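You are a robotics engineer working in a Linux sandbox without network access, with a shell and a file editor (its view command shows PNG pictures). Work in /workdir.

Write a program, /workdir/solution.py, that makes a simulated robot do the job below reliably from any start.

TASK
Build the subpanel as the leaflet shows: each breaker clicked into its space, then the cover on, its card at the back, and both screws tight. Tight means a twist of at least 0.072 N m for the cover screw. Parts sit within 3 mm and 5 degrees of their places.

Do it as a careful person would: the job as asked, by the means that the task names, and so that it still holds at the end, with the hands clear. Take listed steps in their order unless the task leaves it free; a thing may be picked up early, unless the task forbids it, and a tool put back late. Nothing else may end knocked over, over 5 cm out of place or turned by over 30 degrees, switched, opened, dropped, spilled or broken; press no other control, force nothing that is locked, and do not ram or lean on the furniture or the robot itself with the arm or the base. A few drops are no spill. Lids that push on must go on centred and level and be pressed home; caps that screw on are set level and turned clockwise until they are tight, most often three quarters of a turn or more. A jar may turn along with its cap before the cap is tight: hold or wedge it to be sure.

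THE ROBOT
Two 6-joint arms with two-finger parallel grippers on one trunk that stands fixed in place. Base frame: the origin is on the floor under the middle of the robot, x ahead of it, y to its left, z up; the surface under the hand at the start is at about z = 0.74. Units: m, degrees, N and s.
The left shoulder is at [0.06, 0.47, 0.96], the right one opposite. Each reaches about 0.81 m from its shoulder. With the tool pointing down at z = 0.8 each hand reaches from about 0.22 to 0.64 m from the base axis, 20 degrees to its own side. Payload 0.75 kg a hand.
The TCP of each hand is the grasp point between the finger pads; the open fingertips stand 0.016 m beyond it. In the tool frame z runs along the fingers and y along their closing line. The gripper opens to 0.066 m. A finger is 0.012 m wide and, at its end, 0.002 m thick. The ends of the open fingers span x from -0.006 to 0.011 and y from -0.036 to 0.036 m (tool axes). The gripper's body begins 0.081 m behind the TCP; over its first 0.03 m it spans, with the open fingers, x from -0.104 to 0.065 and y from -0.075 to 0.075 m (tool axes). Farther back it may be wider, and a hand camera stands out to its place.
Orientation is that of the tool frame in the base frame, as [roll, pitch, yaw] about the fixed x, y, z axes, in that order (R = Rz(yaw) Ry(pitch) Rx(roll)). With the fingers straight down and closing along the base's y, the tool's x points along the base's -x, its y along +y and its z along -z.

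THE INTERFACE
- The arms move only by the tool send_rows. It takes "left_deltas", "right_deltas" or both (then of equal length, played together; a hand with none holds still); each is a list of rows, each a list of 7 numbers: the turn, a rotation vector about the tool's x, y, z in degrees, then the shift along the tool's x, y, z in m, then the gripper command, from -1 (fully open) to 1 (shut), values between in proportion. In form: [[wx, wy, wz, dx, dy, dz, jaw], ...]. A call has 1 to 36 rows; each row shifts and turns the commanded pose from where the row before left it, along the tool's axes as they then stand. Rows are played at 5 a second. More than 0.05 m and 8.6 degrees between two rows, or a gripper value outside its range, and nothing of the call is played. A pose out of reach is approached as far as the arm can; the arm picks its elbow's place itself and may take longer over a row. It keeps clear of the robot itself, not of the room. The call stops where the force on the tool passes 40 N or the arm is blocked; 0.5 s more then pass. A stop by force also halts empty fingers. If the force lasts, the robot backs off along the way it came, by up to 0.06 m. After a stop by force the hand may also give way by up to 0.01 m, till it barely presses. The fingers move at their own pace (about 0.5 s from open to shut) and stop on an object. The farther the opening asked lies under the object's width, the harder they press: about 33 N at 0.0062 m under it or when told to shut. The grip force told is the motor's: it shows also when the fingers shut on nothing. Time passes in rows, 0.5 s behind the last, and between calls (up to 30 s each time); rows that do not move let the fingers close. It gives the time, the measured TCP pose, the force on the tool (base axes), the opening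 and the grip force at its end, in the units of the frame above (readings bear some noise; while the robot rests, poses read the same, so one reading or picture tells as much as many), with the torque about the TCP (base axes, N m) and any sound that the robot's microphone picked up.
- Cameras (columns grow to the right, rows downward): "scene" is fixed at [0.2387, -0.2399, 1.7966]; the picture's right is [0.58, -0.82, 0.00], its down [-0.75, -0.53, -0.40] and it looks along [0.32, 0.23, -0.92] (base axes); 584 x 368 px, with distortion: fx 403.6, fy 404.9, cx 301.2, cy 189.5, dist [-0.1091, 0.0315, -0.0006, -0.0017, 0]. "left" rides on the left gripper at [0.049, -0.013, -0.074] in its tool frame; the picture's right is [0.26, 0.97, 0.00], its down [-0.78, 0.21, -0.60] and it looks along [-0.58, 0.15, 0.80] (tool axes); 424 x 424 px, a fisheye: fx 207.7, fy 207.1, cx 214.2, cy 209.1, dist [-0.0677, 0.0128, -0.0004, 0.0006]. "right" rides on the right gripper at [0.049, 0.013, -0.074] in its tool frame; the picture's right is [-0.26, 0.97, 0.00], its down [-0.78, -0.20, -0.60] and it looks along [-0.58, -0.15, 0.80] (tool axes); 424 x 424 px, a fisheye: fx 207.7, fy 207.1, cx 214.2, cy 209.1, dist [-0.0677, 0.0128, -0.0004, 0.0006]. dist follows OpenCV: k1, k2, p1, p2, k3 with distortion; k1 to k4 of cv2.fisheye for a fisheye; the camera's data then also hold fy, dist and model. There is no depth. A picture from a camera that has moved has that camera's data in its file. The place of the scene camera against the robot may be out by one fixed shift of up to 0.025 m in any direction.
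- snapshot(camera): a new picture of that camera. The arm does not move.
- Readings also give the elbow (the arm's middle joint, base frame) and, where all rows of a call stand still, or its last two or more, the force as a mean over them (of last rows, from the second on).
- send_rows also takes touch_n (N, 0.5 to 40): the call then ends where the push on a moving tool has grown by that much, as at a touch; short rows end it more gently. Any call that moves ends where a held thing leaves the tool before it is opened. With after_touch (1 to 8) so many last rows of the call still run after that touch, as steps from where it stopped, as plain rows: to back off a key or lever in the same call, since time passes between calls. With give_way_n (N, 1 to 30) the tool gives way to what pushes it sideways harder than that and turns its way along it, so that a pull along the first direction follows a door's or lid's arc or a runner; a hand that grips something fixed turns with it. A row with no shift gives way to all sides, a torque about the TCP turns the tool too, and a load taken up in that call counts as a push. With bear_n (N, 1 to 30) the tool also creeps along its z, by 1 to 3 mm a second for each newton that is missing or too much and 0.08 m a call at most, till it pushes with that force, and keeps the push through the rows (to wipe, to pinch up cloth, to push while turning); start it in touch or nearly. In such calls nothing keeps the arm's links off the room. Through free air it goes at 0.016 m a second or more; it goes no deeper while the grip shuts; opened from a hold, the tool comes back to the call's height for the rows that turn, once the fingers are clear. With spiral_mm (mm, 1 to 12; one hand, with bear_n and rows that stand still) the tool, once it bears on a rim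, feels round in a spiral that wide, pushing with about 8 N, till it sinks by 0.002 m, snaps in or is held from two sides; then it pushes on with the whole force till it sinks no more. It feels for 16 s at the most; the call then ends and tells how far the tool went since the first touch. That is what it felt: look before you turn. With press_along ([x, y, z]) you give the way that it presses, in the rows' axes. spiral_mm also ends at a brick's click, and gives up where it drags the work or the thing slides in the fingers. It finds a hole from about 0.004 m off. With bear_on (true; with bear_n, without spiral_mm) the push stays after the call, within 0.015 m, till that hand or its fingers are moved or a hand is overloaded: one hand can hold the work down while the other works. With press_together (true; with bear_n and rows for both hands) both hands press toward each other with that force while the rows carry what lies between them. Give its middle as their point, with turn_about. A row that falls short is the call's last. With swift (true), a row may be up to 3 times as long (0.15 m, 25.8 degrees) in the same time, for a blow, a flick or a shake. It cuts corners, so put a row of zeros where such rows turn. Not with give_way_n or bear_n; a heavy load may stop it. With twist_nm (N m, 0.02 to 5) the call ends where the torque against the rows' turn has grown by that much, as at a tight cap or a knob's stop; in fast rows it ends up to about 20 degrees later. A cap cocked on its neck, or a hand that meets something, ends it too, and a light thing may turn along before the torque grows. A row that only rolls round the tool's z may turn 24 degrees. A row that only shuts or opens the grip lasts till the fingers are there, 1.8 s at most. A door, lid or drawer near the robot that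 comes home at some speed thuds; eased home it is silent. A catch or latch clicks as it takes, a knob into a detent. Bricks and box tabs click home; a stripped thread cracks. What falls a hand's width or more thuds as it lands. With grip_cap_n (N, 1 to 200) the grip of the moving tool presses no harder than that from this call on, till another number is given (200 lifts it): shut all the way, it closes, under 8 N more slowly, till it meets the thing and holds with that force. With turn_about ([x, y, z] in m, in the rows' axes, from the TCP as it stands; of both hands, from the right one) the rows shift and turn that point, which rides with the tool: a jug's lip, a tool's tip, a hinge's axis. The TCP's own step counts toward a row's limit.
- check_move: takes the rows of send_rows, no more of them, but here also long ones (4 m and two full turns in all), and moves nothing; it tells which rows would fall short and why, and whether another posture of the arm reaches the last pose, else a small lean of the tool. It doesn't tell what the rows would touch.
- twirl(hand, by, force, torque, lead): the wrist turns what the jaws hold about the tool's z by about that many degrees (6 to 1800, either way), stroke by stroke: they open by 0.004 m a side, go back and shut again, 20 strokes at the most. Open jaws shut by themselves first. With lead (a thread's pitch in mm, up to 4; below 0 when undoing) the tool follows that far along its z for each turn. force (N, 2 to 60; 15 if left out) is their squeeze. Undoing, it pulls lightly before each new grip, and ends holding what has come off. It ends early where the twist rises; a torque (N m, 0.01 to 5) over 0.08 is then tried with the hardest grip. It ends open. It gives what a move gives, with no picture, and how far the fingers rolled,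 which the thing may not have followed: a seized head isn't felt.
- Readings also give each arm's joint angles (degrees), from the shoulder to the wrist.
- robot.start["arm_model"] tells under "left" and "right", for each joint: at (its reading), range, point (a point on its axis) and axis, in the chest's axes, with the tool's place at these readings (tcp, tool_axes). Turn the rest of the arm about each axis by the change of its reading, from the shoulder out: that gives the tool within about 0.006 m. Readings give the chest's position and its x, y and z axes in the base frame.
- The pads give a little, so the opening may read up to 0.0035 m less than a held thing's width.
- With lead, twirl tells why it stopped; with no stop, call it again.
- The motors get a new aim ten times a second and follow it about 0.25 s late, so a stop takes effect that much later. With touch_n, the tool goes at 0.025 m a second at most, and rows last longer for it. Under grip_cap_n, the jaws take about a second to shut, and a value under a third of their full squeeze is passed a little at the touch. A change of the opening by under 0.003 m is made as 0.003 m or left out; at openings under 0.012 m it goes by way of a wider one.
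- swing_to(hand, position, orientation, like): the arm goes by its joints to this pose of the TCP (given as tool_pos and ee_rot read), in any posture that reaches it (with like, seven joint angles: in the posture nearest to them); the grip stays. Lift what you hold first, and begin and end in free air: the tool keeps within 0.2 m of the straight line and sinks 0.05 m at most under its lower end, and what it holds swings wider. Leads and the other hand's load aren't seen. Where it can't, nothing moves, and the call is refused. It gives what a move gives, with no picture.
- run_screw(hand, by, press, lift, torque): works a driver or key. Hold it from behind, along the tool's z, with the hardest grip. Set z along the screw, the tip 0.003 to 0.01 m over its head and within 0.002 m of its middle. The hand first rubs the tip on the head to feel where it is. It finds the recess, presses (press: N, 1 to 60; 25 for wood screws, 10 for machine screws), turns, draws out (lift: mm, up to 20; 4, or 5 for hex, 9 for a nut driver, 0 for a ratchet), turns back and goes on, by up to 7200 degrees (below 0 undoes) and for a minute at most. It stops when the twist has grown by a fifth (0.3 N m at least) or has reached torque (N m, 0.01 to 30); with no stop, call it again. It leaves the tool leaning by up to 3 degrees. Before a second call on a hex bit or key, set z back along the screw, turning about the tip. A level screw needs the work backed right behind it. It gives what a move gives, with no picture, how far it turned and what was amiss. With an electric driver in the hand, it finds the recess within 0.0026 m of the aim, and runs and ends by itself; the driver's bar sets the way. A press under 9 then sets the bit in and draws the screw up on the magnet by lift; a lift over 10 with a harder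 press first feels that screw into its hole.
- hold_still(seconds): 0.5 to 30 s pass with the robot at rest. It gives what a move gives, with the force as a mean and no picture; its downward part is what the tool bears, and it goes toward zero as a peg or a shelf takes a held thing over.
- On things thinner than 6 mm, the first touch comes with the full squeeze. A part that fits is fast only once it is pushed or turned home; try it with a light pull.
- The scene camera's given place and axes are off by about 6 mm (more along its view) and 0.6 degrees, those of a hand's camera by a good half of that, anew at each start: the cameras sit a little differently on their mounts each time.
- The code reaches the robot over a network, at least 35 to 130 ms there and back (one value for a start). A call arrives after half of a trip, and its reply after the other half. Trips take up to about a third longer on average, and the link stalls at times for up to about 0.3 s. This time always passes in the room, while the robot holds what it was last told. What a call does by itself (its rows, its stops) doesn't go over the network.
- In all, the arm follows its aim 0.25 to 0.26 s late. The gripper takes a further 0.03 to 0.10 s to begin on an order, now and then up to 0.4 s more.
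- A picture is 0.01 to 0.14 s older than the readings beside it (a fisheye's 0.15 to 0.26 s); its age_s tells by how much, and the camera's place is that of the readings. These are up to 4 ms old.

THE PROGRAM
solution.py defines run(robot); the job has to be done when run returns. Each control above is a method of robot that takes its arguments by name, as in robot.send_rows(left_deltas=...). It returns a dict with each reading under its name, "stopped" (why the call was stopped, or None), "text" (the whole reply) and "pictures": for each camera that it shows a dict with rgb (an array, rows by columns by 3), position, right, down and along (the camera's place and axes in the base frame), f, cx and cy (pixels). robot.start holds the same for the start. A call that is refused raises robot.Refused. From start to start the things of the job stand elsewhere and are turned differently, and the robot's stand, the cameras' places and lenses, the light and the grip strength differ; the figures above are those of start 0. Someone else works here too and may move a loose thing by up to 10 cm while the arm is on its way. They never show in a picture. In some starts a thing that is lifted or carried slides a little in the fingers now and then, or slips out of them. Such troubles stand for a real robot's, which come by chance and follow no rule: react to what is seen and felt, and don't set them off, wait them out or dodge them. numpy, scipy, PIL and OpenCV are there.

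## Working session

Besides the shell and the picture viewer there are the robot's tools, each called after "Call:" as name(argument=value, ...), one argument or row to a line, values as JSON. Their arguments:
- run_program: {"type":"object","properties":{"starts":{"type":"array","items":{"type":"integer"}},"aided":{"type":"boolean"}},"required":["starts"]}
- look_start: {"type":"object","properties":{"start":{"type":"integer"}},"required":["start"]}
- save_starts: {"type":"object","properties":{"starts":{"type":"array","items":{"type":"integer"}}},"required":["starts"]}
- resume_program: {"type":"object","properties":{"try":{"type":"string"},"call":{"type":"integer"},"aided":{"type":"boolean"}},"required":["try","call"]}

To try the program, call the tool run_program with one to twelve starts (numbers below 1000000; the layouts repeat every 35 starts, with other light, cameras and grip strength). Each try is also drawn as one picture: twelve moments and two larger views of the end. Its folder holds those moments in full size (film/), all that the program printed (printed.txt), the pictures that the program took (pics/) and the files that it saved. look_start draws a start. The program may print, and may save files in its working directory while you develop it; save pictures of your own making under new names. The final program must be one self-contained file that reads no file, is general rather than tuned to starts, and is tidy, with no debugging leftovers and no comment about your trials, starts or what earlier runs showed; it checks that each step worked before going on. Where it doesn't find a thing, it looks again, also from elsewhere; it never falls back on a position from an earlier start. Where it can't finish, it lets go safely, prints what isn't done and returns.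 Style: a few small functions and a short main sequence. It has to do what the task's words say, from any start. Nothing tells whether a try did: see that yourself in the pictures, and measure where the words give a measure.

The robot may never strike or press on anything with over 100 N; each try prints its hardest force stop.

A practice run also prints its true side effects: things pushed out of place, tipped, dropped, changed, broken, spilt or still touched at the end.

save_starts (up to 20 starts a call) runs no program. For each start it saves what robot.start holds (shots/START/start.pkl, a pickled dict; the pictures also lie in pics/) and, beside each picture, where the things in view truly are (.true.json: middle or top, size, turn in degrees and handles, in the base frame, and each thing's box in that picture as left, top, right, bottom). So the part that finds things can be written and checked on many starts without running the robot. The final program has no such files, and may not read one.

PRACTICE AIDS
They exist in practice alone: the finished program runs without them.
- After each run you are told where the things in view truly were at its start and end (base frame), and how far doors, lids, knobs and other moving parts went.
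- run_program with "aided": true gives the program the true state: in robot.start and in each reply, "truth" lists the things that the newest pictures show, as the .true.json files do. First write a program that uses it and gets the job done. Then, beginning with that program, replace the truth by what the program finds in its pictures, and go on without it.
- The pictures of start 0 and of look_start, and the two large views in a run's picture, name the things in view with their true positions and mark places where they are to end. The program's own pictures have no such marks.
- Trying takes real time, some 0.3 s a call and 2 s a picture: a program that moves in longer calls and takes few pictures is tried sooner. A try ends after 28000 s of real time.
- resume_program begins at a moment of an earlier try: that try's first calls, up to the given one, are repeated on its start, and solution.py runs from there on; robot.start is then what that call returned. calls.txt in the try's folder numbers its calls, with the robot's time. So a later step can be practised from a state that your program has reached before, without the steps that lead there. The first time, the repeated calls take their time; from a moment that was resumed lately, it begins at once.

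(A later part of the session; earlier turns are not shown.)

```bash
cd /workdir && cat src/f_find.py src/k_cover.py; cat m_drop.py; cat dev.py
```

```text
# ---------------------------------------------------------------- finding things

# For each paint: its usual tone, the spread of that, and how much warmer it looks in the shade.
LOOKS = {"wood": (5.0, 0.98, 0.17, 0.6, 0.17, 0.08, 0.4), "pine": (5.1, 1.24, 0.17, 0.3, 0.07, 0.05, 0.6),
         "dark": (4.1, 0.2, 0.04, 0.5, 0.22, 0.1, 0), "white": (5.45, 0.27, 0.09, 0.35, 0.2, 0.08, 0),
         "steel": (5.0, 0.05, 0.06, 0.55, 0.2, 0.08, 0), "floor": (4.4, 0.25, 0.07, 0.6, 0.22, 0.1, 0),
         "black": (3.6, 0.25, 0.03, 0.45, 0.3, 0.12, 0), "metal": (4.7, 0.5, 0.09, 0.8, 0.25, 0.1, 0.5),
         "copper": (4.2, 1.1, 0.0, 0.6, 0.5, 0.15, 0), "orange": (4.75, 2.2, 0.1, 0.7, 0.5, 0.17, 0),
         "red": (4.5, 1.7, -0.62, 0.9, 0.6, 0.22, 0), "blue": (4.6, -1.2, -0.05, 0.9, 0.5, 0.12, 0),
         "yellow": (4.8, 2.1, 0.68, 0.9, 0.7, 0.22, 0), "green": (4.5, -0.05, 0.88, 0.8, 0.35, 0.33, 0)}
LOOK = np.array([LOOKS[name] for name in PAINTS], np.float32)
UPS = {"driver": [X], **{colour: [Z, -Y, Y, X, -X] for colour in COLOURS}}


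def likeness(tones, paint):
    """How well tones fit a paint, from 0 to 1."""
    miss = tones - LOOK[paint, :3]
    miss[..., 1] += LOOK[paint, 6] * miss[..., 0]
    miss /= LOOK[paint, 3:6]
    return np.minimum(1, np.exp(0.5 - 0.5 * np.einsum("...c,...c", miss, miss)))


def sight(view, points):
    """How well a view shows upward faces at these points."""
    away = view.camera[:3, 3] - points
    square = np.einsum("...c,...c", away, away)
    return sample(view.clear, view.pixels(points)) * np.maximum(away[..., 2], 0) ** 4 / square ** 3


def resting(thing, spot, yaw, up=None):
    """The thing on the bench at a spot, turned by `yaw`; `up` is the direction in its own frame that points up."""
    R = thing.pose[:3, :3] if up is None else Rotation.align_vectors([Z], [up])[0].as_matrix()
    placed = thing.at(frame(rot(Z, yaw) @ R))
    return placed.at(shift(*(spot - placed.middle)[:2], BENCH - placed.lowest) @ placed.pose)


def top_side(thing):
    """Where that side of a thing points which would be on top if it came to rest."""
    return max((thing.pose[:3, :3] @ up for up in UPS.get(thing.name, [Z])), key=Z.dot)


def astray(thing):
    """Whether a thing lies on or against another, and not flat on the bench."""
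    return thing.lowest > BENCH + 0.003 or top_side(thing)[2] < 0.998


def probes(thing, cell):
    """For each paint that shows from above, points that have it; the wood right around the thing counts too."""
    reach = thing.solid.radius + 5 * cell
    points = grid(-reach, reach, -reach, reach, cell / 2, 1.2)
    depth, paint = thing.solid.cast(apply(inv(thing.pose), points.reshape(-1, 3)), -thing.pose[2:3, :3])
    height, paint = (1.2 - depth).reshape(points.shape[:2]), paint.reshape(points.shape[:2])
    low = abs(height - BENCH) < 0.09
    away = cv2.distanceTransform(np.uint8(~low), cv2.DIST_L2, 3)
    paint = np.where(low, paint, np.where((away > 3) & (away < 8) & np.isinf(height), PAINT["wood"], HIDDEN))
    points[..., 2] = np.where(low, height, BENCH)
    groups = {}
    for number in np.unique(paint[paint < HIDDEN]):
        inner = cv2.erode(np.uint8(paint == number), np.ones((3, 3)))
        if inner.sum() >= 4:
            groups[number] = np.random.default_rng(0).permutation(points[inner > 0])[:36 if inner.sum() > 99 else 8]
    return groups


class Scan:
    """Maps of the paints that several views show at each height over a part of the bench."""

    def __init__(self, views, area, cell):
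        self.views, self.cell, self.points = views, cell, grid(*area, cell).astype(np.float32)
        self.level = functools.lru_cache(None)(self.level)

    def level(self, number):
        points = self.points + np.float32(1.5 * self.cell * number * Z)
        maps, total = np.zeros((HIDDEN,) + points.shape[:2], np.float32), np.full(points.shape[:2], 0.1)
        for view in self.views:
            weight = sight(view, points)
            seen = weight > 0.3
            if seen.any():
                tones = sample(view.tones, view.pixels(points))[seen]
                maps[:, seen] += likeness(tones, np.arange(HIDDEN)[:, None]) * weight[seen]
                total[seen] += weight[seen]
        return np.float32(maps / total)

    def candidates(self, sought):
        """The likely poses of a thing, best first."""
        found, (rows, columns, _) = [], self.points.shape
        for up in UPS.get(sought.name, [Z]):
            thing = resting(sought, np.zeros(3), 0, up)
            groups, pad = probes(thing, self.cell), int(thing.solid.radius / self.cell) + 8
            padded = functools.lru_cache(None)(lambda level, paint: np.pad(self.level(level)[paint], pad))
            best, angle = np.zeros((2, rows, columns), np.float32)
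            limit = 45 if thing.name in ("box", "leaflet") else 180
            for yaw in np.arange(-limit, limit, min(15, 130 * self.cell / thing.solid.radius)):
                score = np.ones_like(best)
                for paint, points in groups.items():
                    cells = np.round((points @ rot(Z, yaw).T - BENCH * Z) / self.cell / [1, 1, 1.5]).astype(int)
                    score *= 0.05 + sum(padded(k, paint)[pad + i:pad + i + rows, pad + j:pad + j + columns]
                                        for i, j, k in cells) / len(cells)
                angle[score > best], best = yaw, np.maximum(best, score)
            for i, j in np.argwhere((best == cv2.dilate(best, np.ones((9, 9)))) & (best > 0.15 ** len(groups))):
                found.append((best[i, j] ** (1 / len(groups)), self.points[i, j], angle[i, j], thing))
        return (resting(thing, spot, yaw) for _, spot, yaw, thing in sorted(found, key=lambda hit: -hit[0]))


def agreement(thing, views, others):
    """How well the views show each of the thing's paints where it should be, from 0 to 1."""
    points, total, weight = apply(thing.pose, thing.solid.inner), np.zeros(HIDDEN + 1), np.zeros(HIDDEN + 1)
    for view in views:
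        away = points - view.camera[:3, 3]
        _, paint, owner = trace(view, unit(away), [thing] + [other for other in others if other is not thing])
        own = (owner == 0) & (paint < HIDDEN)
        if own.any():
            near = 1 / norm(away[own], axis=1) ** 3
            np.add.at(total, paint[own], near * likeness(sample(view.tones, view.pixels(points[own])), paint[own]))
            np.add.at(weight, paint[own], near)
    shown = weight > 0.01 * weight.sum()
    return np.average(total[shown] / weight[shown], weights=weight[shown] ** 0.25) if shown.any() else 0.0


def best_views(thing, views, count=6):
    points = apply(thing.pose, thing.solid.inner)
    return sorted(views, key=lambda view: -sight(view, points).mean())[:count]


def from_above(views, points, measure, sharpness=1):
    """A map of some measure of the tones that the views show at these points."""
    points, total, weight = np.float32(points), 0, 0.1 ** sharpness
    for view in views:
        seen = sight(view, points)[..., None] ** sharpness
        total, weight = total + seen * measure(sample(view.tones, view.pixels(points))), weight + seen
    return np.float32(total / weight)


def fit(thing, views, others, **options):
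    """Refines a thing's pose and tells how well it then matches the views, from 0 to 1."""
    return refine(thing, views, others, **options) * agreement(thing, views, others)


def covered(point, things, margin=0.008):
    return any((abs(apply(inv(thing.pose), point) - thing.solid.middle) < thing.solid.half + margin).all()
               for thing in things)


def find_things(views, sought, before):
    """As many as it can of the sought things, where these views show them. Box and leaflet may be hidden where they were."""
    scan, found = Scan(views, AREA, 0.004), []
    for group in (["box"], ["cover"], ["leaflet"], COLOURS, ["driver"]):
        missing = [thing.name for thing in sought if thing.name in group]
        options = [thing.at(thing.pose) for thing in before if thing.name in missing and not astray(thing)]
        for name, thing in {thing.name: thing for thing in sought if thing.name in group}.items():
            if name == "leaflet":
                options += itertools.islice((option for option in scan.candidates(thing) if option.room(found) > 0), 10)
            else:
                options += itertools.islice(scan.candidates(thing), 3 * missing.count(name) + 2)
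        options = [option for option in options if not covered(option.middle, found)]
        reach = (24, 12, 4) if "leaflet" in group else (10, 4)
        scores = [fit(option, best_views(option, views), found, reach=reach) for option in options]
        for k in np.argsort(scores)[::-1]:
            if scores[k] > 0.2 and options[k].name in missing and not covered(options[k].middle, found):
                found.append(options[k])
                missing.remove(options[k].name)
        found += [thing for thing in before if thing.name in missing and thing.name in ("box", "leaflet")]
    for thing in found:
        refine(thing, best_views(thing, views), found, reach=(4, 3))
    return found


def find_holder(views, things, area, cell=0.0015):
    """The screws' wooden holder: a dark hole with the four edges of a block around it."""
    points = grid(*area, cell, BENCH + 0.019)
    tones = from_above(views, points, lambda tones: tones, 2)
    ring = cv2.circle(np.zeros((9, 9), np.uint8), (4, 4), 4, 1)
    dots = (cv2.erode(tones[..., 0], ring) - tones[..., 0]) * (cv2.blur(tones[..., 1], (9, 9)) > 0.6)
    run = np.linspace(-0.8, 0.8, 15)[:, None]
    sides = np.array([[(HOLDER.half + out) * (a * X + b * Y + run * (b * X + a * Y)) for out in (-0.002, 0.002)]
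                      for a, b in ((1, 0), (-1, 0), (0, 1), (0, -1))])
    best = (0.1, [])
    for i, j in np.argwhere((dots == cv2.dilate(dots, np.ones((9, 9)))) & (dots > 0.3)):
        for yaw in range(0, 360, 3) if not covered(points[i, j], things) else ():
            pose = frame(rot(Z, yaw), points[i, j]) @ shift(0, 0.02, -0.019)
            seen = sample(tones, (apply(pose, sides) - points[0, 0])[..., 1::-1] / cell)
            edges = np.prod(norm(np.median(seen[:, 0] - seen[:, 1], axis=1), axis=1) + 0.02) ** 0.25
            best = max(best, (edges * dots[i, j], [Thing("holder", HOLDER, pose)]), key=lambda hit: hit[0])
    return best[1]


def find_screws(views, things, area, cell=0.00125):
    """Whatever may be a screw, the likeliest first: grey bars on the bench and grey heads over the holder's holes."""
    def greyness(tones):
        return np.clip(3.65 - 0.3 * tones[..., :1] - 2 * tones[..., 1:2], 0, 1)
    points, offsets = grid(*area, cell, BENCH + 0.003), grid(*[-18 * cell, 18.5 * cell] * 2, cell)
    level = from_above(views, points, greyness)[..., 0]
    best, angle = np.zeros((2,) + level.shape, np.float32)
    for yaw in range(0, 180, 10):
        local, score = (offsets @ rot(Z, yaw))[..., :2], 1
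        beyond = abs(local) - [0.01, 0.0025]
        for axis, sign in itertools.product((0, 1), (1, -1)):
            band = (sign * local[..., axis] >= 0) & (beyond[..., 1 - axis] < 0)
            inner, outer = (band & (abs(beyond[..., axis] - at) < 0.004) for at in (-0.004, 0.006))
            score = np.minimum(score, cv2.filter2D(level, -1, np.float32(inner / inner.sum() - outer / outer.sum())))
        angle[score > best], best = yaw, np.maximum(best, score)
    found = [(best[i, j], resting(Thing("screw", SCREW, frame(rot(Y, 82))), points[i, j], angle[i, j]))
             for i, j in np.argwhere((best == cv2.dilate(best, np.ones((15, 15)))) & (best > 0.22))
             if not covered(points[i, j], things, 0.005)]
    for holder, side in itertools.product([thing for thing in things if thing.name == "holder"], (1, -1)):
        screw = Thing("screw", SCREW, holder.pose @ shift(0, 0.02 * side, 0.009))
        found.append((from_above(views, apply(screw.pose, SCREW.inner[40:]), greyness).mean() - 0.3, screw))
    return [screw for _, screw in sorted(found, key=lambda hit: -hit[0])]


def upright(thing):
    return thing.pose[2, 2] > 0.9


def in_metal(view):
    """A view that shows nothing but how metallic each pixel looks."""
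    plain = copy.copy(view)
    plain.tones = TONES[PAINT["wood"]] + view.metal[..., None] * (TONES[PAINT["metal"]] - TONES[PAINT["wood"]])
    return plain


def fit_screw(screw, views, others, turns):
    """Moves a screw, turned by one of these angles, onto the metal in the views; tells how well it then matches."""
    def cover(pose, own, moves):
        return np.mean([sample(view.metal, view.pixels(apply(pose, own) + moves)).mean(1) for view in views], axis=0)
    ends = [] if upright(screw) else [np.array([0.003 * Y, -0.003 * Y, 0 * Y]) + z * Z for z in (-0.006, 0.029)]
    for span, yaws in ((0.003 if upright(screw) else 0.008, turns), (0.0012, range(-8, 9, 2))):
        moves, best = grid(*[-span, 1.01 * span] * 2, span / 6, 0).reshape(-1, 1, 3), (-1, None)
        for yaw in yaws:
            pose = shift(*screw.middle) @ frame(rot(Z, yaw)) @ shift(*-screw.middle) @ screw.pose
            share = cover(pose, SCREW_FILL, moves) - 0.5 * sum(cover(pose, end, moves) for end in ends)
            best = max(best, (share.max(), shift(*moves[share.argmax(), 0]) @ pose), key=lambda hit: hit[0])
        screw.pose = best[1]
    refine(screw, [in_metal(view) for view in views], others, LYING, reach=(3, 2))
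    return best[0]


# ---------------------------------------------------------------- the cover

LID = shift(0, 0, 0.0645)
HANGING = np.array([0.005, 0.005, 0.005, 3, 3, 3])
STANDING = np.array([0.005, 0.005, 0.002, 0.5, 0.5, 3])


def light_enough(shop, cover):
    """Whether the cover lies so near the left shoulder that this can lift it."""
    return norm((cover.middle - SHOULDER["left"])[:2]) < 0.54 or cover.middle[2] > BENCH + 0.025


def lid_grip(shop, cover, others, margin=0.003):
    """A grip with which the left hand can both take the cover and set it on the box, or None."""
    arm, seat = shop.left, shop.one("box").pose @ LID
    for grip in leaning(TAB, X, (40, 30), 10.6, 20) if light_enough(shop, cover) else ():
        M = seat @ grip.frame
        if (M[1, 2] < 0 and reaches(arm, M, 5) and reaches(arm, lifted(M, 0.04), 5)
                and reaches(arm, cover.pose @ grip.frame, 1000 * margin) and can_grip(arm, cover, grip, others, margin)):
            return grip
    return None


def slide_cover(shop, cover):
    """Slides the cover by its tab toward the left shoulder; tells whether there was a way."""
    arm, others = shop.left, shop.others(cover)
    for spot, grip in itertools.product(((0.47, 0.28), (0.5, 0.36), (0.45, 0.22), (0.54, 0.3)), grips_for(cover)):
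        goal = resting(cover, np.r_[spot, 0], 0)
        if (can_grip(arm, cover, grip, others) and can_grip(arm, goal, grip, others, 0.01)
                and not in_the_way(others, cover, goal.pose, 0.01)):
            drag(shop, arm, cover, grip, goal.pose)
            return True
    return False


def fetch_cover(shop):
    """Brings the cover to where it can be lifted onto the box; gives it with the grip for that."""
    for _ in range(6):
        cover = shop.one("cover")
        grip = lid_grip(shop, cover, shop.others(cover))
        if grip:
            return cover, grip
        if light_enough(shop, cover):
            moved = move(shop, cover, [Z], lid_grip, home={"left": (0.44, 0.3), "right": (0.5, 0)})
        else:
            moved = slide_cover(shop, cover)
        if not (moved or make_room(shop, cover) or shove(shop, cover)):
            break
    raise Setback("the cover cannot be taken")


def watch_box(shop):
    """Leaves the right hand where its camera sees the box, clear of the cover and the left hand to come."""
    arm, box = shop.right, shop.one("box")
    seat = box.pose @ LID
    coming = [Thing("cover", COVER, lifted(seat, height) @ shift(0, -0.02, 0)) for height in (0, 0.04, 0.08)]
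    M = next((M for M in vantages(arm, apply(seat, (0, -0.06, 0)), 0.21, shop.things + coming)
              if apply(inv(seat), hand_at(M, OPEN).middle)[1] < -0.2), None)
    if M is None:
        raise Setback("the box cannot be watched")
    arm.grip(OPEN)
    travel(shop, arm, M)
    arm.rest()
    arm.parked = True
    confirm(shop, arm.look(), box, STANDING, ONE_SPACE_OFF)


def watched(shop, cover, grip):
    """The grip on the cover as both cameras show it."""
    arm = shop.left
    held_as(shop, arm, arm.look(), cover, grip)
    view, before = shop.right.look(), cover.pose
    match = refine(cover, [view], shop.things + [hand_at(arm.tool, arm.opening)], HANGING, reach=(16, 6, 3))
    note(shop, view, cover, "watched", match, before)
    log("  off", gap(shop.one("box").pose @ LID, cover.pose) * [1000, 1000, 1000, 1, 1, 1])
    if match < 0.3:
        raise Setback("the cover is not seen over the box")
    return grip._replace(frame=inv(cover.pose) @ arm.tool)


def off_seat(shop, cover):
    """How far the cover's worst corner is from its place on the box."""
    return abs(apply(inv(shop.one("box").pose @ LID) @ cover.pose, COVER.corners) - COVER.corners).max()


def lower_cover(shop, cover, grip):
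    """Taps the held cover on the box till it drops over the rim and the breakers; tells whether it did."""
    arm, seat = shop.left, shop.one("box").pose @ LID
    for height in (0.035, 0.016):
        seen = watched(shop, cover, grip)
        advance(arm, lifted(seat @ seen.frame, height))
    for x, y in np.vstack([NUDGES[:1], NUDGES]):
        M = seat @ shift(x, y, 0) @ watched(shop, cover, grip).frame
        arm.settle(lifted(M, 0.012), 0.4, 5)
        log("hover", gap(M, arm.tool) * [1000, 1000, 1000, 1, 1, 1], arm.force)
        for height in (0.006, 0.001, -0.003):
            arm.line(lifted(M, height), 0.002, free=False)
            log("  tap", height, gap(M, arm.tool) * [1000, 1000, 1000, 1, 1, 1], arm.force)
            if arm.tool[2, 3] - M[2, 3] > height + 0.0035:
                break
        seen = watched(shop, cover, grip)
        if off_seat(shop, cover) < 0.003:
            return True
        arm.line(lifted(seat @ seen.frame, 0.015), 0.003, free=False)
    return False


def seated(shop, cover):
    """Whether a close look shows the cover down on the box at all four corners."""
    box = shop.one("box")
    if off_seat(shop, cover) > 0.012:
        return False
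    views = look_round(shop, apply(box.pose, (0, 0, 0.07)), 0.2, 3)
    box.pose = levelled(box.pose, BENCH)
    for thing, loose in ((cover, HANGING), (box, STANDING), (cover, HANGING)):
        match = refine(thing, views, shop.things, loose)
    for view in views:
        note(shop, view, cover, "seated", match, box.pose @ LID)
    return match > 0.3 and off_seat(shop, cover) < 0.003


def put_cover_on(shop):
    for _ in range(4):
        if seated(shop, shop.one("cover")):
            return build_in(shop, shop.one("cover"), LID)
        station_box(shop)
        cover, grip = fetch_cover(shop)
        watch_box(shop)
        take(shop, shop.left, cover, grip)
        travel(shop, shop.left, lifted(shop.one("box").pose @ LID @ grip.frame, 0.055), [(cover, grip)])
        if not lower_cover(shop, cover, grip):
            break
        let_go(shop.left, grip)
    raise Setback("the cover does not go down on the box")
import S,dev,os
from dev import *
START=int(os.getcwd().split('start')[-1].split('_')[0]) if 'start' in os.getcwd() else 0
DROPS=START in (36,39,41,42,43,46)
rng=np.random.default_rng(START)
def drop(arm,M,what):
    arm.line(M);o=arm.opening;arm.grip(min(OPEN,o+.02));arm.rest();arm.grip(0);log('FORCED DROP',what,M[:3,3],arm.opening)
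    raise Setback('forced drop')
def patch():
    click_in,lower_cover,aim=S.click_in,S.lower_cover,S.Driving.aim
    todo=set(rng.choice(7,3,replace=False).tolist())|{'cover','driver'}
    def c(shop,breaker,grip,seat):
        n=7-sum(k.name in COLOURS for k in shop.kit)
        if n in todo:
            todo.remove(n);drop(shop.right,shift(rng.uniform(-.03,.07),rng.uniform(-.06,.04),rng.uniform(0,.02))@shop.right.tool,breaker.name)
        return click_in(shop,breaker,grip,seat)
    def l(shop,cover,grip):
        if 'cover' in todo:
            todo.remove('cover');drop(shop.left,shift(rng.uniform(-.01,.04),rng.uniform(0,.1),.01)@shop.left.tool,'cover')
        return lower_cover(shop,cover,grip)
    def a(self,offset):
        if 'driver' in todo:
            todo.remove('driver');drop(self.arm,shift(.01,rng.uniform(-.02,.02),0)@self.arm.tool,'driver')
        return aim(self,offset)
    S.click_in,S.lower_cover,S.Driving.aim=c,l,a
@guarded
def run(robot):
    if DROPS: patch()
    S.run(robot)
"""dev harness: logging, checkpoints, resume"""
import S,pickle,os,time,traceback,copy
from S import *
np.set_printoptions(precision=4,suppress=True,linewidth=200)
MM=np.array([1000,1000,1000,1,1,1])
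class Counting:
    def __init__(s,r): s._r=r;s.n=0;s.start=r.start;s.Refused=r.Refused;s.t=0;s.truth=[];s.seen={}
    def __getattr__(s,k):
        f=getattr(s._r,k)
        def g(**a):
            s.n+=1;r=f(**a);s.t=r.get('t',s.t)
            pickle.dump((s.n,k,a,{x:y for x,y in r.items() if x not in('pictures','truth')},[(x.hand,x.command) for x in ARMS]),TR);TR.flush()
            if k=='snapshot': s.truth=r.get('truth',[]);s.seen.update({(t['name'],tuple(t['centre'])):t for t in s.truth})
            elif r.get('stopped') or 'heard' in r['text'] or 'out of reach' in r['text']:
                log('   !!',k,r.get('stopped') or '',*[l[:150] for l in r['text'].split('\n') if 'heard' in l or 'out of reach' in l])
            return r
        return g
ARMS=[];TR=None;R=None;LOG=None;VS=None;NV=0
def log(*a): print(f'[{R.n} {R.t:.0f}s]',*a,file=LOG,flush=True)
def g1(A,B): return (gap(A,B)*MM).round(1)
def note(shop,view,thing,tag,value='',before=None,pose=None):
    global NV
    pose=thing.pose if pose is None and thing is not None else pose;ex=[]
    if view is not None:
        v=copy.copy(view);v.__dict__.pop('tones',0);v.__dict__.pop('clear',0)
        v.tag=f'{NV} {tag} {thing.name if thing else ""}';v.things=([thing.at(thing.pose)] if thing else [])+[o.at(o.pose) for o in shop.things if o is not thing];v.truth=R.truth
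        v.things=[(t.name,t.pose,None if t.solid in S.SOLIDS.values() or t.name in('screw','holder','stand') else t.solid.parts) for t in v.things]
        pickle.dump(v,VS);VS.flush();ex.append(f'v{NV}');NV+=1
        if thing is not None and R.truth:
            t=min(R.truth,key=lambda t:norm(t['centre']-thing.middle));ex.append(f"truth {t['name']} {((t['centre']-thing.middle)*1e3).round(1)} tilt {t['tilt']}")
    log(tag,thing.name if thing else '',np.round(value,4) if not isinstance(value,str) else value,'' if before is None else g1(before,pose),*ex)
NS=0
def keep(views,shop):
    global NS
    W=[copy.copy(v) for v in views]
    for v in W: v.__dict__.pop('tones',0);v.__dict__.pop('clear',0)
    pickle.dump((W,{a.hand:a.mount for a in shop.arms},{a.hand:a.error for a in shop.arms},list(R.seen.values()),shop.things,shop.kit),open(f'survey{NS}.pkl','wb'));NS+=1;R.seen={}
    ARMS[:]=shop.arms
def checkpoint(shop,tag):
    for a in shop.arms: a.robot=None
    pickle.dump((R.n,shop),open(f'cp_{tag}.pkl','wb'));log('CHECKPOINT',tag)
    for a in shop.arms: a.robot=R
def restore(path):
    n,shop=pickle.load(open(f'/workdir/runs/{path}.pkl','rb'))
    for a in shop.arms: a.robot=R
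    for t in shop.things+shop.kit:
        for s in list(S.SOLIDS.values())+[S.SCREW,S.HOLDER,S.STAND]:
            if len(s.parts)==len(t.solid.parts) and [p for p,_ in s.parts]==[p for p,_ in t.solid.parts]: t.solid=s
    ARMS[:]=shop.arms
    if 'screws' not in shop.__dict__: shop.screws={s:'entered' if s in shop.entered else 'loose' for s in (-1,1)}
    for a in shop.arms: a.read(a.reply);a.__dict__.setdefault('carried',());a.__dict__.setdefault('swivelled',False)
    return shop
def begin(robot):
    global R,LOG,VS,TR
    TR=open('trace.pk','wb')
    R=Counting(robot);LOG=open('log.txt','w');VS=open('views.pk','wb');S.note=note;S.checkpoint=checkpoint;S.log=log;S.keep=keep
    return R
def guarded(f):
    def run(robot):
        try: f(begin(robot))
        except Exception as e: log(traceback.format_exc());print('EXC',repr(e)[:200])
        print('calls',R.n,'t',round(R.t),'cpu',round(time.process_time()))
    return run
```

```bash
cd /workdir && cat vw.py t_v2.py; grep -n "entered\|run down\|SETBACK" runs/046_start41/log.txt | tail -22 | cut -c1-170; grep -n "entered\|run down" runs/046_start5[45]/log.txt runs/046_start4[267]/log.txt runs/046_start64/log.txt| cut -c1-170
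```

```text
"""vw.py RUN cols half scale sel...   (sel: view numbers, a-b ranges or words; half 0 = whole picture)"""
from dv import *
import sys,glob
ALL={**SOLIDS,'screw':SCREW,'holder':HOLDER,'stand':STAND}
def load(run):
    f=open(glob.glob(f'runs/{run}*/views.pk')[0] if '_' not in run else f'runs/{run}/views.pk','rb');V=[];C={}
    while True:
        try: v=pickle.load(f)
        except EOFError: return V
        v.things=[Thing(n,ALL[n] if parts is None else C.get(len(parts)) or C.setdefault(len(parts),Solid(parts,4)),p) for n,p,parts in v.things];V.append(v)
def chosen(V,sel):
    ok=lambda i,v,k:(int(k.split('-')[0])<=i<=int(k.split('-')[-1])) if k[0].isdigit() else k in v.tag
    return [v for i,v in enumerate(V) if not sel or any(ok(i,v,k) for k in sel)]
def show(v,half,sc):
    th=v.things
    if half: im=overlay(v,th[:1],half,sc,.7,th[1:],th[0].middle if th[0].solid.radius<.12 else apply(v.tool,[.003,0,.04]))
    else:
        im=cv2.resize((255*(v.rgb/255.)**.8).astype(np.uint8),None,fx=sc,fy=sc)
        for u in v.pixels(outline(th[0],v,th[1:])[0]): cv2.circle(im,tuple(np.round((u+.5)*sc-.5).astype(int).tolist()),0,(0,255,0),-1)
    cv2.putText(im,v.tag,(3,14),0,.45,(255,255,0));return im
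if __name__=='__main__':
    sheet([show(v,int(sys.argv[3]),eval(sys.argv[4])) for v in chosen(load(sys.argv[1]),sys.argv[5:])],int(sys.argv[2]))
from vw import *
ims=[]
for a in sys.argv[4:]:
    r,*n=a.split(':')
    for v in chosen(load(r),n):
        th=v.things;c=th[0].middle if th[0].solid.radius<.12 else apply(v.tool,[.003,0,.03]);h=int(sys.argv[2]);sc=int(sys.argv[3])
        u=np.round(v.pixels(c)).astype(int);u=np.clip(u,h,423-h);im=cv2.resize((255*(v.rgb[u[1]-h:u[1]+h,u[0]-h:u[0]+h]/255.)**.8).astype(np.uint8),None,fx=sc,fy=sc,interpolation=cv2.INTER_CUBIC)
        for p in v.pixels(outline(th[0],v,th[1:])[0]): cv2.circle(im,tuple(np.round((p-u+h+.5)*sc-.5).astype(int).tolist()),0,(0,255,0),-1)
        cv2.putText(im,v.tag,(3,14),0,.45,(255,255,0));ims.append(im)
sheet(ims,int(sys.argv[1]))
115:[324 599s] SETBACK the yellow is not where it was
134:[465 889s] SETBACK forced drop
204:[712 1370s] SETBACK forced drop
246:[891 1707s] SETBACK forced drop
289:[1073 2062s] SETBACK forced drop
338:[1256 2428s] entered screw   v173 truth cover screw [-10.   -2.1  -3. ] tilt 0
399:[1408 2717s] entered screw   v191 truth cover screw [-15.    3.1   3. ] tilt 78
423:[1509 2980s] run down screw 2218.7872  v203 truth cover screw [-8.1 -0.2 -0. ] tilt 0
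433:[1556 3045s] run down screw -0.0482  v209 truth cover screw [-14.5  -5.7  10.1] tilt 77
434:[1556 3045s] SETBACK a screw is not in its hole
443:[1657 3251s] SETBACK no screw can be taken
451:[1755 3456s] SETBACK no screw can be taken
459:[1853 3661s] SETBACK no screw can be taken
467:[1950 3864s] SETBACK no screw can be taken
runs/046_start54/log.txt:242:[563 1018s] entered screw   v106 truth cover screw [ 0.7  0.2 -2.1] tilt 0
runs/046_start54/log.txt:261:[618 1129s] entered screw   v116 truth cover screw [ 6.7 -5.6  3. ] tilt 78
runs/046_start54/log.txt:287:[714 1392s] run down screw 2329.6946  v128 truth cover screw [-0.2  0.3  0.5] tilt 0
runs/046_start54/log.txt:297:[758 1451s] run down screw -0.2635  v134 truth double breaker [ -3.4 -44.3 -13.8] tilt 0
runs/046_start55/log.txt:270:[738 1373s] entered screw   v127 truth cover screw [ 3.3 -1.9 -1.9] tilt 0
runs/046_start55/log.txt:295:[805 1499s] entered screw   v138 truth cover screw [-3.8 -1.6  3. ] tilt 78
runs/046_start55/log.txt:320:[896 1751s] run down screw 2276.3784  v150 truth cover screw [ 4.1 -0.5  0.5] tilt 0
runs/046_start55/log.txt:330:[947 1820s] run down screw 0.2933  v156 truth cover screw [-5.9 -5.1 10.9] tilt 80
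runs/046_start42/log.txt:404:[1743 3484s] entered screw   v211 truth cover screw [ 5.  -3.2 -2.4] tilt 0
runs/046_start42/log.txt:430:[1897 3801s] entered screw   v225 truth cover screw [ 6.6 -2.1 -2. ] tilt 0
runs/046_start42/log.txt:455:[1983 4047s] run down screw 2282.387  v237 truth cover screw [ 7.9 -2.4  0.6] tilt 0
runs/046_start42/log.txt:478:[2090 4308s] run down screw 2530.4946  v249 truth cover screw [ 6.3 -1.5  1. ] tilt 0
runs/046_start46/log.txt:338:[1289 2589s] entered screw   v175 truth cover screw [ 1.4  1.5 -3. ] tilt 0
runs/046_start46/log.txt:357:[1338 2686s] entered screw   v185 truth cover screw [ 1.9  1.1 -2. ] tilt 0
runs/046_start46/log.txt:384:[1441 2964s] run down screw 2456.9939  v198 truth cover screw [ 1.5  1.1 -0.1] tilt 0
runs/046_start46/log.txt:404:[1538 3200s] run down screw 2287.9331  v208 truth cover screw [ 1.2  1.1 -0.6] tilt 0
runs/046_start47/log.txt:255:[612 1052s] entered screw   v112 truth cover screw [-3.3 -2.4 -2.7] tilt 0
runs/046_start47/log.txt:274:[665 1160s] entered screw   v122 truth cover screw [-2.  -1.4 -2. ] tilt 0
runs/046_start47/log.txt:301:[767 1445s] run down screw 2569.7472  v135 truth cover screw [-1.6 -1.2 -0.2] tilt 0
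runs/046_start47/log.txt:322:[857 1660s] run down screw 2254.0897  v146 truth cover screw [-1.4 -1.7 -0.7] tilt 0
runs/046_start64/log.txt:291:[781 1456s] entered screw   v137 truth cover screw [-5.8 -1.4 -2.7] tilt 0
runs/046_start64/log.txt:314:[845 1569s] entered screw   v148 truth cover screw [-6.  -0.1 -2. ] tilt 0
runs/046_start64/log.txt:339:[941 1836s] run down screw 2387.9385  v160 truth cover screw [-4.8  2.   0.3] tilt 0
runs/046_start64/log.txt:359:[1024 2044s] run down screw 2180.6155  v170 truth cover screw [-4.5  0.7  0.2] tilt 0
```

```bash
cd /workdir && export OMP_NUM_THREADS=1 && rm -f v/a.png && python3 t_v2.py 5 45 3 046_start41:173,191,203,209 2>/dev/null; python3 t_v2.py 5 45 3 046_start41:173:191:203:209 046_start54:106:116:134 046_start55:138:156 046_start47:135 && ls -la v/a.png; ls runs/046_start41/*.pkl; ls runs/046_start54/*.pkl runs/046_start55/*.pkl
```

```text
-rw-r--r-- 1 agent agent 720821 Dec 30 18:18 v/a.png
runs/046_start41/cp_0.pkl
runs/046_start41/cp_1.pkl
runs/046_start41/cp_2.pkl
runs/046_start41/cp_3.pkl
runs/046_start41/cp_4.pkl
runs/046_start41/cp_5.pkl
runs/046_start41/cp_6.pkl
runs/046_start41/cp_7.pkl
runs/046_start41/cp_in-1.pkl
runs/046_start41/cp_in1.pkl
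runs/046_start41/survey0.pkl
runs/046_start41/survey1.pkl
runs/046_start41/survey2.pkl
runs/046_start41/survey3.pkl
runs/046_start41/survey4.pkl
runs/046_start41/survey5.pkl
runs/046_start41/survey6.pkl
runs/046_start41/survey7.pkl
runs/046_start41/survey8.pkl
runs/046_start41/survey9.pkl
runs/046_start54/cp_0.pkl
runs/046_start54/cp_1.pkl
runs/046_start54/cp_2.pkl
runs/046_start54/cp_3.pkl
runs/046_start54/cp_4.pkl
runs/046_start54/cp_5.pkl
runs/046_start54/cp_6.pkl
runs/046_start54/cp_7.pkl
runs/046_start54/cp_in-1.pkl
runs/046_start54/cp_in1.pkl
runs/046_start54/survey0.pkl
runs/046_start54/survey1.pkl
runs/046_start54/survey2.pkl
runs/046_start54/survey3.pkl
runs/046_start54/survey4.pkl
runs/046_start55/cp_0.pkl
runs/046_start55/cp_1.pkl
runs/046_start55/cp_2.pkl
runs/046_start55/cp_3.pkl
runs/046_start55/cp_4.pkl
runs/046_start55/cp_5.pkl
runs/046_start55/cp_6.pkl
runs/046_start55/cp_7.pkl
runs/046_start55/cp_in-1.pkl
runs/046_start55/cp_in1.pkl
runs/046_start55/survey0.pkl
runs/046_start55/survey1.pkl
runs/046_start55/survey2.pkl
runs/046_start55/survey3.pkl
runs/046_start55/survey4.pkl
runs/046_start55/survey5.pkl
```

View /workdir/v/a.png

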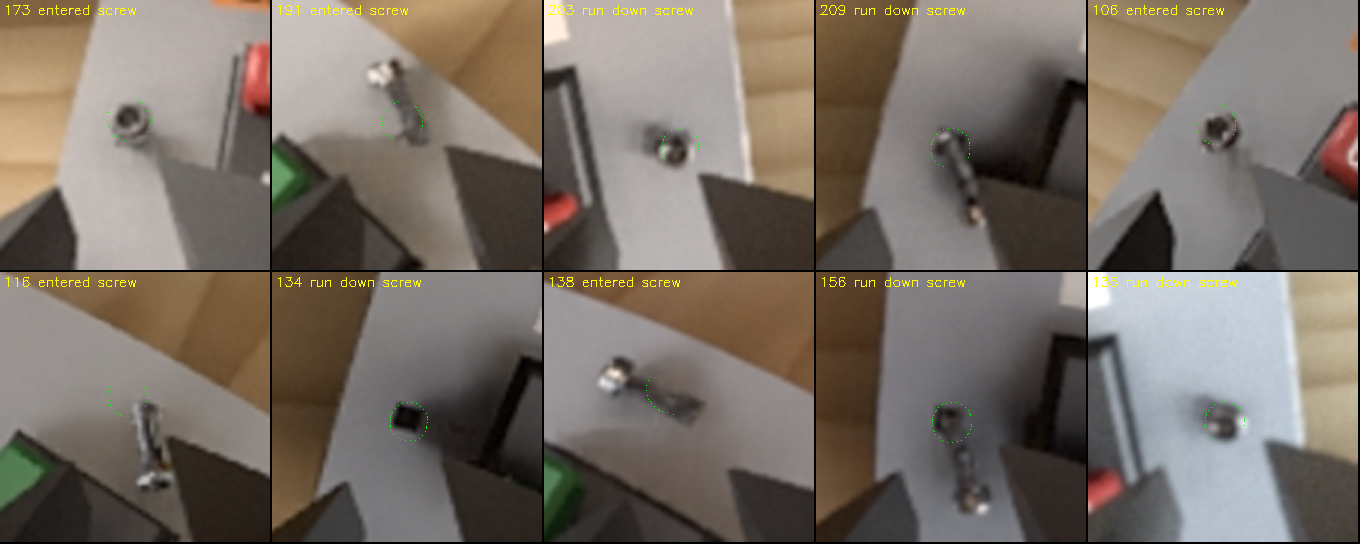

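```bash
cd /workdir && for s in 42 47 64; do echo == $s; grep -n "aimed\|  set\|  turn\|circle" runs/046_start$s/log.txt | cut -c1-260 | head -24; done
```

```text
== 42
490:[2136 4422s] circle [ 9.5401 -0.125  -0.5021 -2.3505] [-0.0906 -0.1143 -0.0824 -0.0474 -0.0787  0.2201  0.2518 -0.0584] length 169.41774648297306 -4.841319384599487 [ 0.0032 -0.0735 -0.153 ] 0.0312
512:[2284 4768s] circle [ 7.4338  0.2414 -0.9502 -1.2666] [ 0.1012 -0.0396 -0.1809 -0.2427 -0.1015  0.3232  0.1812 -0.041 ] length 170.10414867313978 -2.4856385335006514 [ 0.0049 -0.0714 -0.1484] 0.0312
514:[2289 4780s] aimed [0. 0.] [ 0.1  0.1  0.  -0.5  0.3 -0. ] 12.1 0.33
515:[2293 4785s]   set [12.1  7.1  3.8  3.7  3.5] [0.7 0.4] [-3.  -4.5  2.6]
516:[2296 4789s]   turn 24:0.22/0.1 28:0.23/0.0 unwound 26 -0.04 0.0312 [-0.4  0.7 11.3] [0.4 0.5]
521:[2315 4840s] circle [ 7.6371  0.7952 -1.1095 -0.544 ] [-0.0668 -0.0741 -0.068  -0.0125 -0.0184  0.1469  0.1533 -0.0603] length 167.61851013963917 -1.0447650708068605 [ 0.0032 -0.0742 -0.1563] 0.0312
523:[2328 4860s] aimed [0. 0.] [-0.2  0.9  0.  -0.6  0.7  0. ] 12.6 0.02
524:[2332 4864s]   set [12.6 11.  10.5 10.2 10. ] [3.1 2.8] [-1.  -1.7  0.2]
525:[2339 4877s]   turn 25:-0.03/-2.0 50:0.03/-3.5 75:0.02/-4.1 100:-0.01/-3.9 125:0.04/-5.2 150:0.01/-5.8 175:-0.01/-6.8 unwound 175 -0.01 0.0312 [-0.1  0.8  0.4] [1.8 0.2]
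526:[2353 4912s] aimed [0. 0.] [ 0.7 -0.1  0.  -0.7  0.8 -0.1] 8.6 -0.02
527:[2360 4921s]   set [8.6 7.8 5.8 3.7 1.7 0.6 0.3 0.1] [ 1.1 -1.1] [-1.1 -0.2  0.8]
528:[2367 4932s]   turn 25:0.02/-2.2 50:-0.01/-4.3 76:0.03/-4.8 101:-0.01/-5.7 126:0.22/-6.2 129:0.22/-6.1 unwound 127 -0.04 0.0312 [-2.6  0.7  4. ] [1.2 1.4]
== 47
330:[889 1745s] circle [ 9.3888  1.8444  0.1697 -1.2097] [ 0.0991  0.1824  0.2274 -0.2006 -0.2458 -0.1255 -0.0807  0.1436] length 170.10414867313978 -1.1495605843275103 [ 0.0332 -0.1154 -0.1142] 0.0311
332:[896 1759s] aimed [0. 0.] [-0.5 -0.2  0.  -0.6  0.3 -0. ] 11.7 -0.26
333:[902 1766s]   set [11.7 10.5  7.5  5.5  3.1  3.1  3.1] [1.2 2.3] [-0.5 -1.6  5.3]
334:[913 1782s]   turn 25:-0.00/-0.0 50:-0.02/-0.0 75:0.03/-0.0 100:-0.00/-1.9 125:0.08/-3.1 130:0.15/-3.4 134:0.21/-3.3 138:0.17/-3.3 142:0.24/-3.3 146:0.27/-3.3 unwound 144 -0.03 0.0311 [-0.1  0.4  8.7] [-0.3 -0.8]
339:[932 1832s] circle [10.6451  0.896  -0.5122 -0.1669] [-0.136   0.1719  0.1461 -0.0561 -0.03    0.0461  0.02   -0.1618] length 168.95458808881224 -0.010406463873346594 [ 0.0357 -0.1179 -0.1123] 0.031
341:[945 1852s] aimed [0. 0.] [-0.2  0.5  0.  -0.6  0.7  0. ] 12.5 -0.06
342:[955 1863s]   set [12.5 11.7 10.4  9.4  7.4  6.4  4.6  4.   2.   0.9  0.8] [-0.4  2.1] [-0.6 -1.7  2.3]
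343:[959 1868s]   turn 24:0.22/-1.0 28:0.25/-1.0 32:0.25/-1.0 unwound 30 -0.0 0.031 [-1.6 -2.4  3.8] [0.1 0.3]
== 64
367:[1055 2128s] circle [ 6.0229  0.2158 -0.9478  1.0147] [ 0.371  -0.4534 -0.9352 -0.0675  0.4178  0.6331  0.1464 -0.1123] length 170.10414867313978 2.0821844116921966 [ 0.004  -0.0789 -0.1549] 0.031
369:[1061 2141s] aimed [0. 0.] [-0.2 -0.   0.  -0.5  0.3  0.4] 11.0 -0.12
370:[1067 2148s]   set [11.   7.1  1.9 -0.7 -2.  -2.  -2. ] [-0.4  0. ] [-0.6 -0.3 10.1]
371:[1072 2154s]   turn 24:0.16/-0.2 29:0.19/-0.2 33:0.27/-0.0 36:0.26/0.0 unwound 34 -0.01 0.031 [ 3.6  4.3 13.1] [0.4 0.2]
376:[1091 2206s] circle [ 5.7608  0.2186 -0.8239 -0.2153] [ 0.1523 -0.5012 -0.5837  0.3152  0.3961  0.1163  0.0354  0.0697] length 172.18633308483197 -0.21829491931089712 [ 0.0095 -0.0735 -0.1495] 0.031
378:[1104 2226s] aimed [0. 0.] [-0.3  0.2  0.  -0.5  0.7  0.1] 12.5 0.09
379:[1113 2236s]   set [12.5  9.5  8.6  6.6  5.3  2.7 -0.3 -1.2 -1.3 -1.4] [0.3 0.8] [-2.3 -0.2  2.5]
380:[1122 2248s]   turn 25:0.04/0.3 50:-0.04/0.2 74:0.08/-1.0 79:0.16/-1.0 83:0.19/-0.9 87:0.21/-0.9 91:0.27/-0.9 95:0.31/-0.9 unwound 92 0.0 0.031 [-2.6  0.9  4.9] [ 0.1 -0.1]
```

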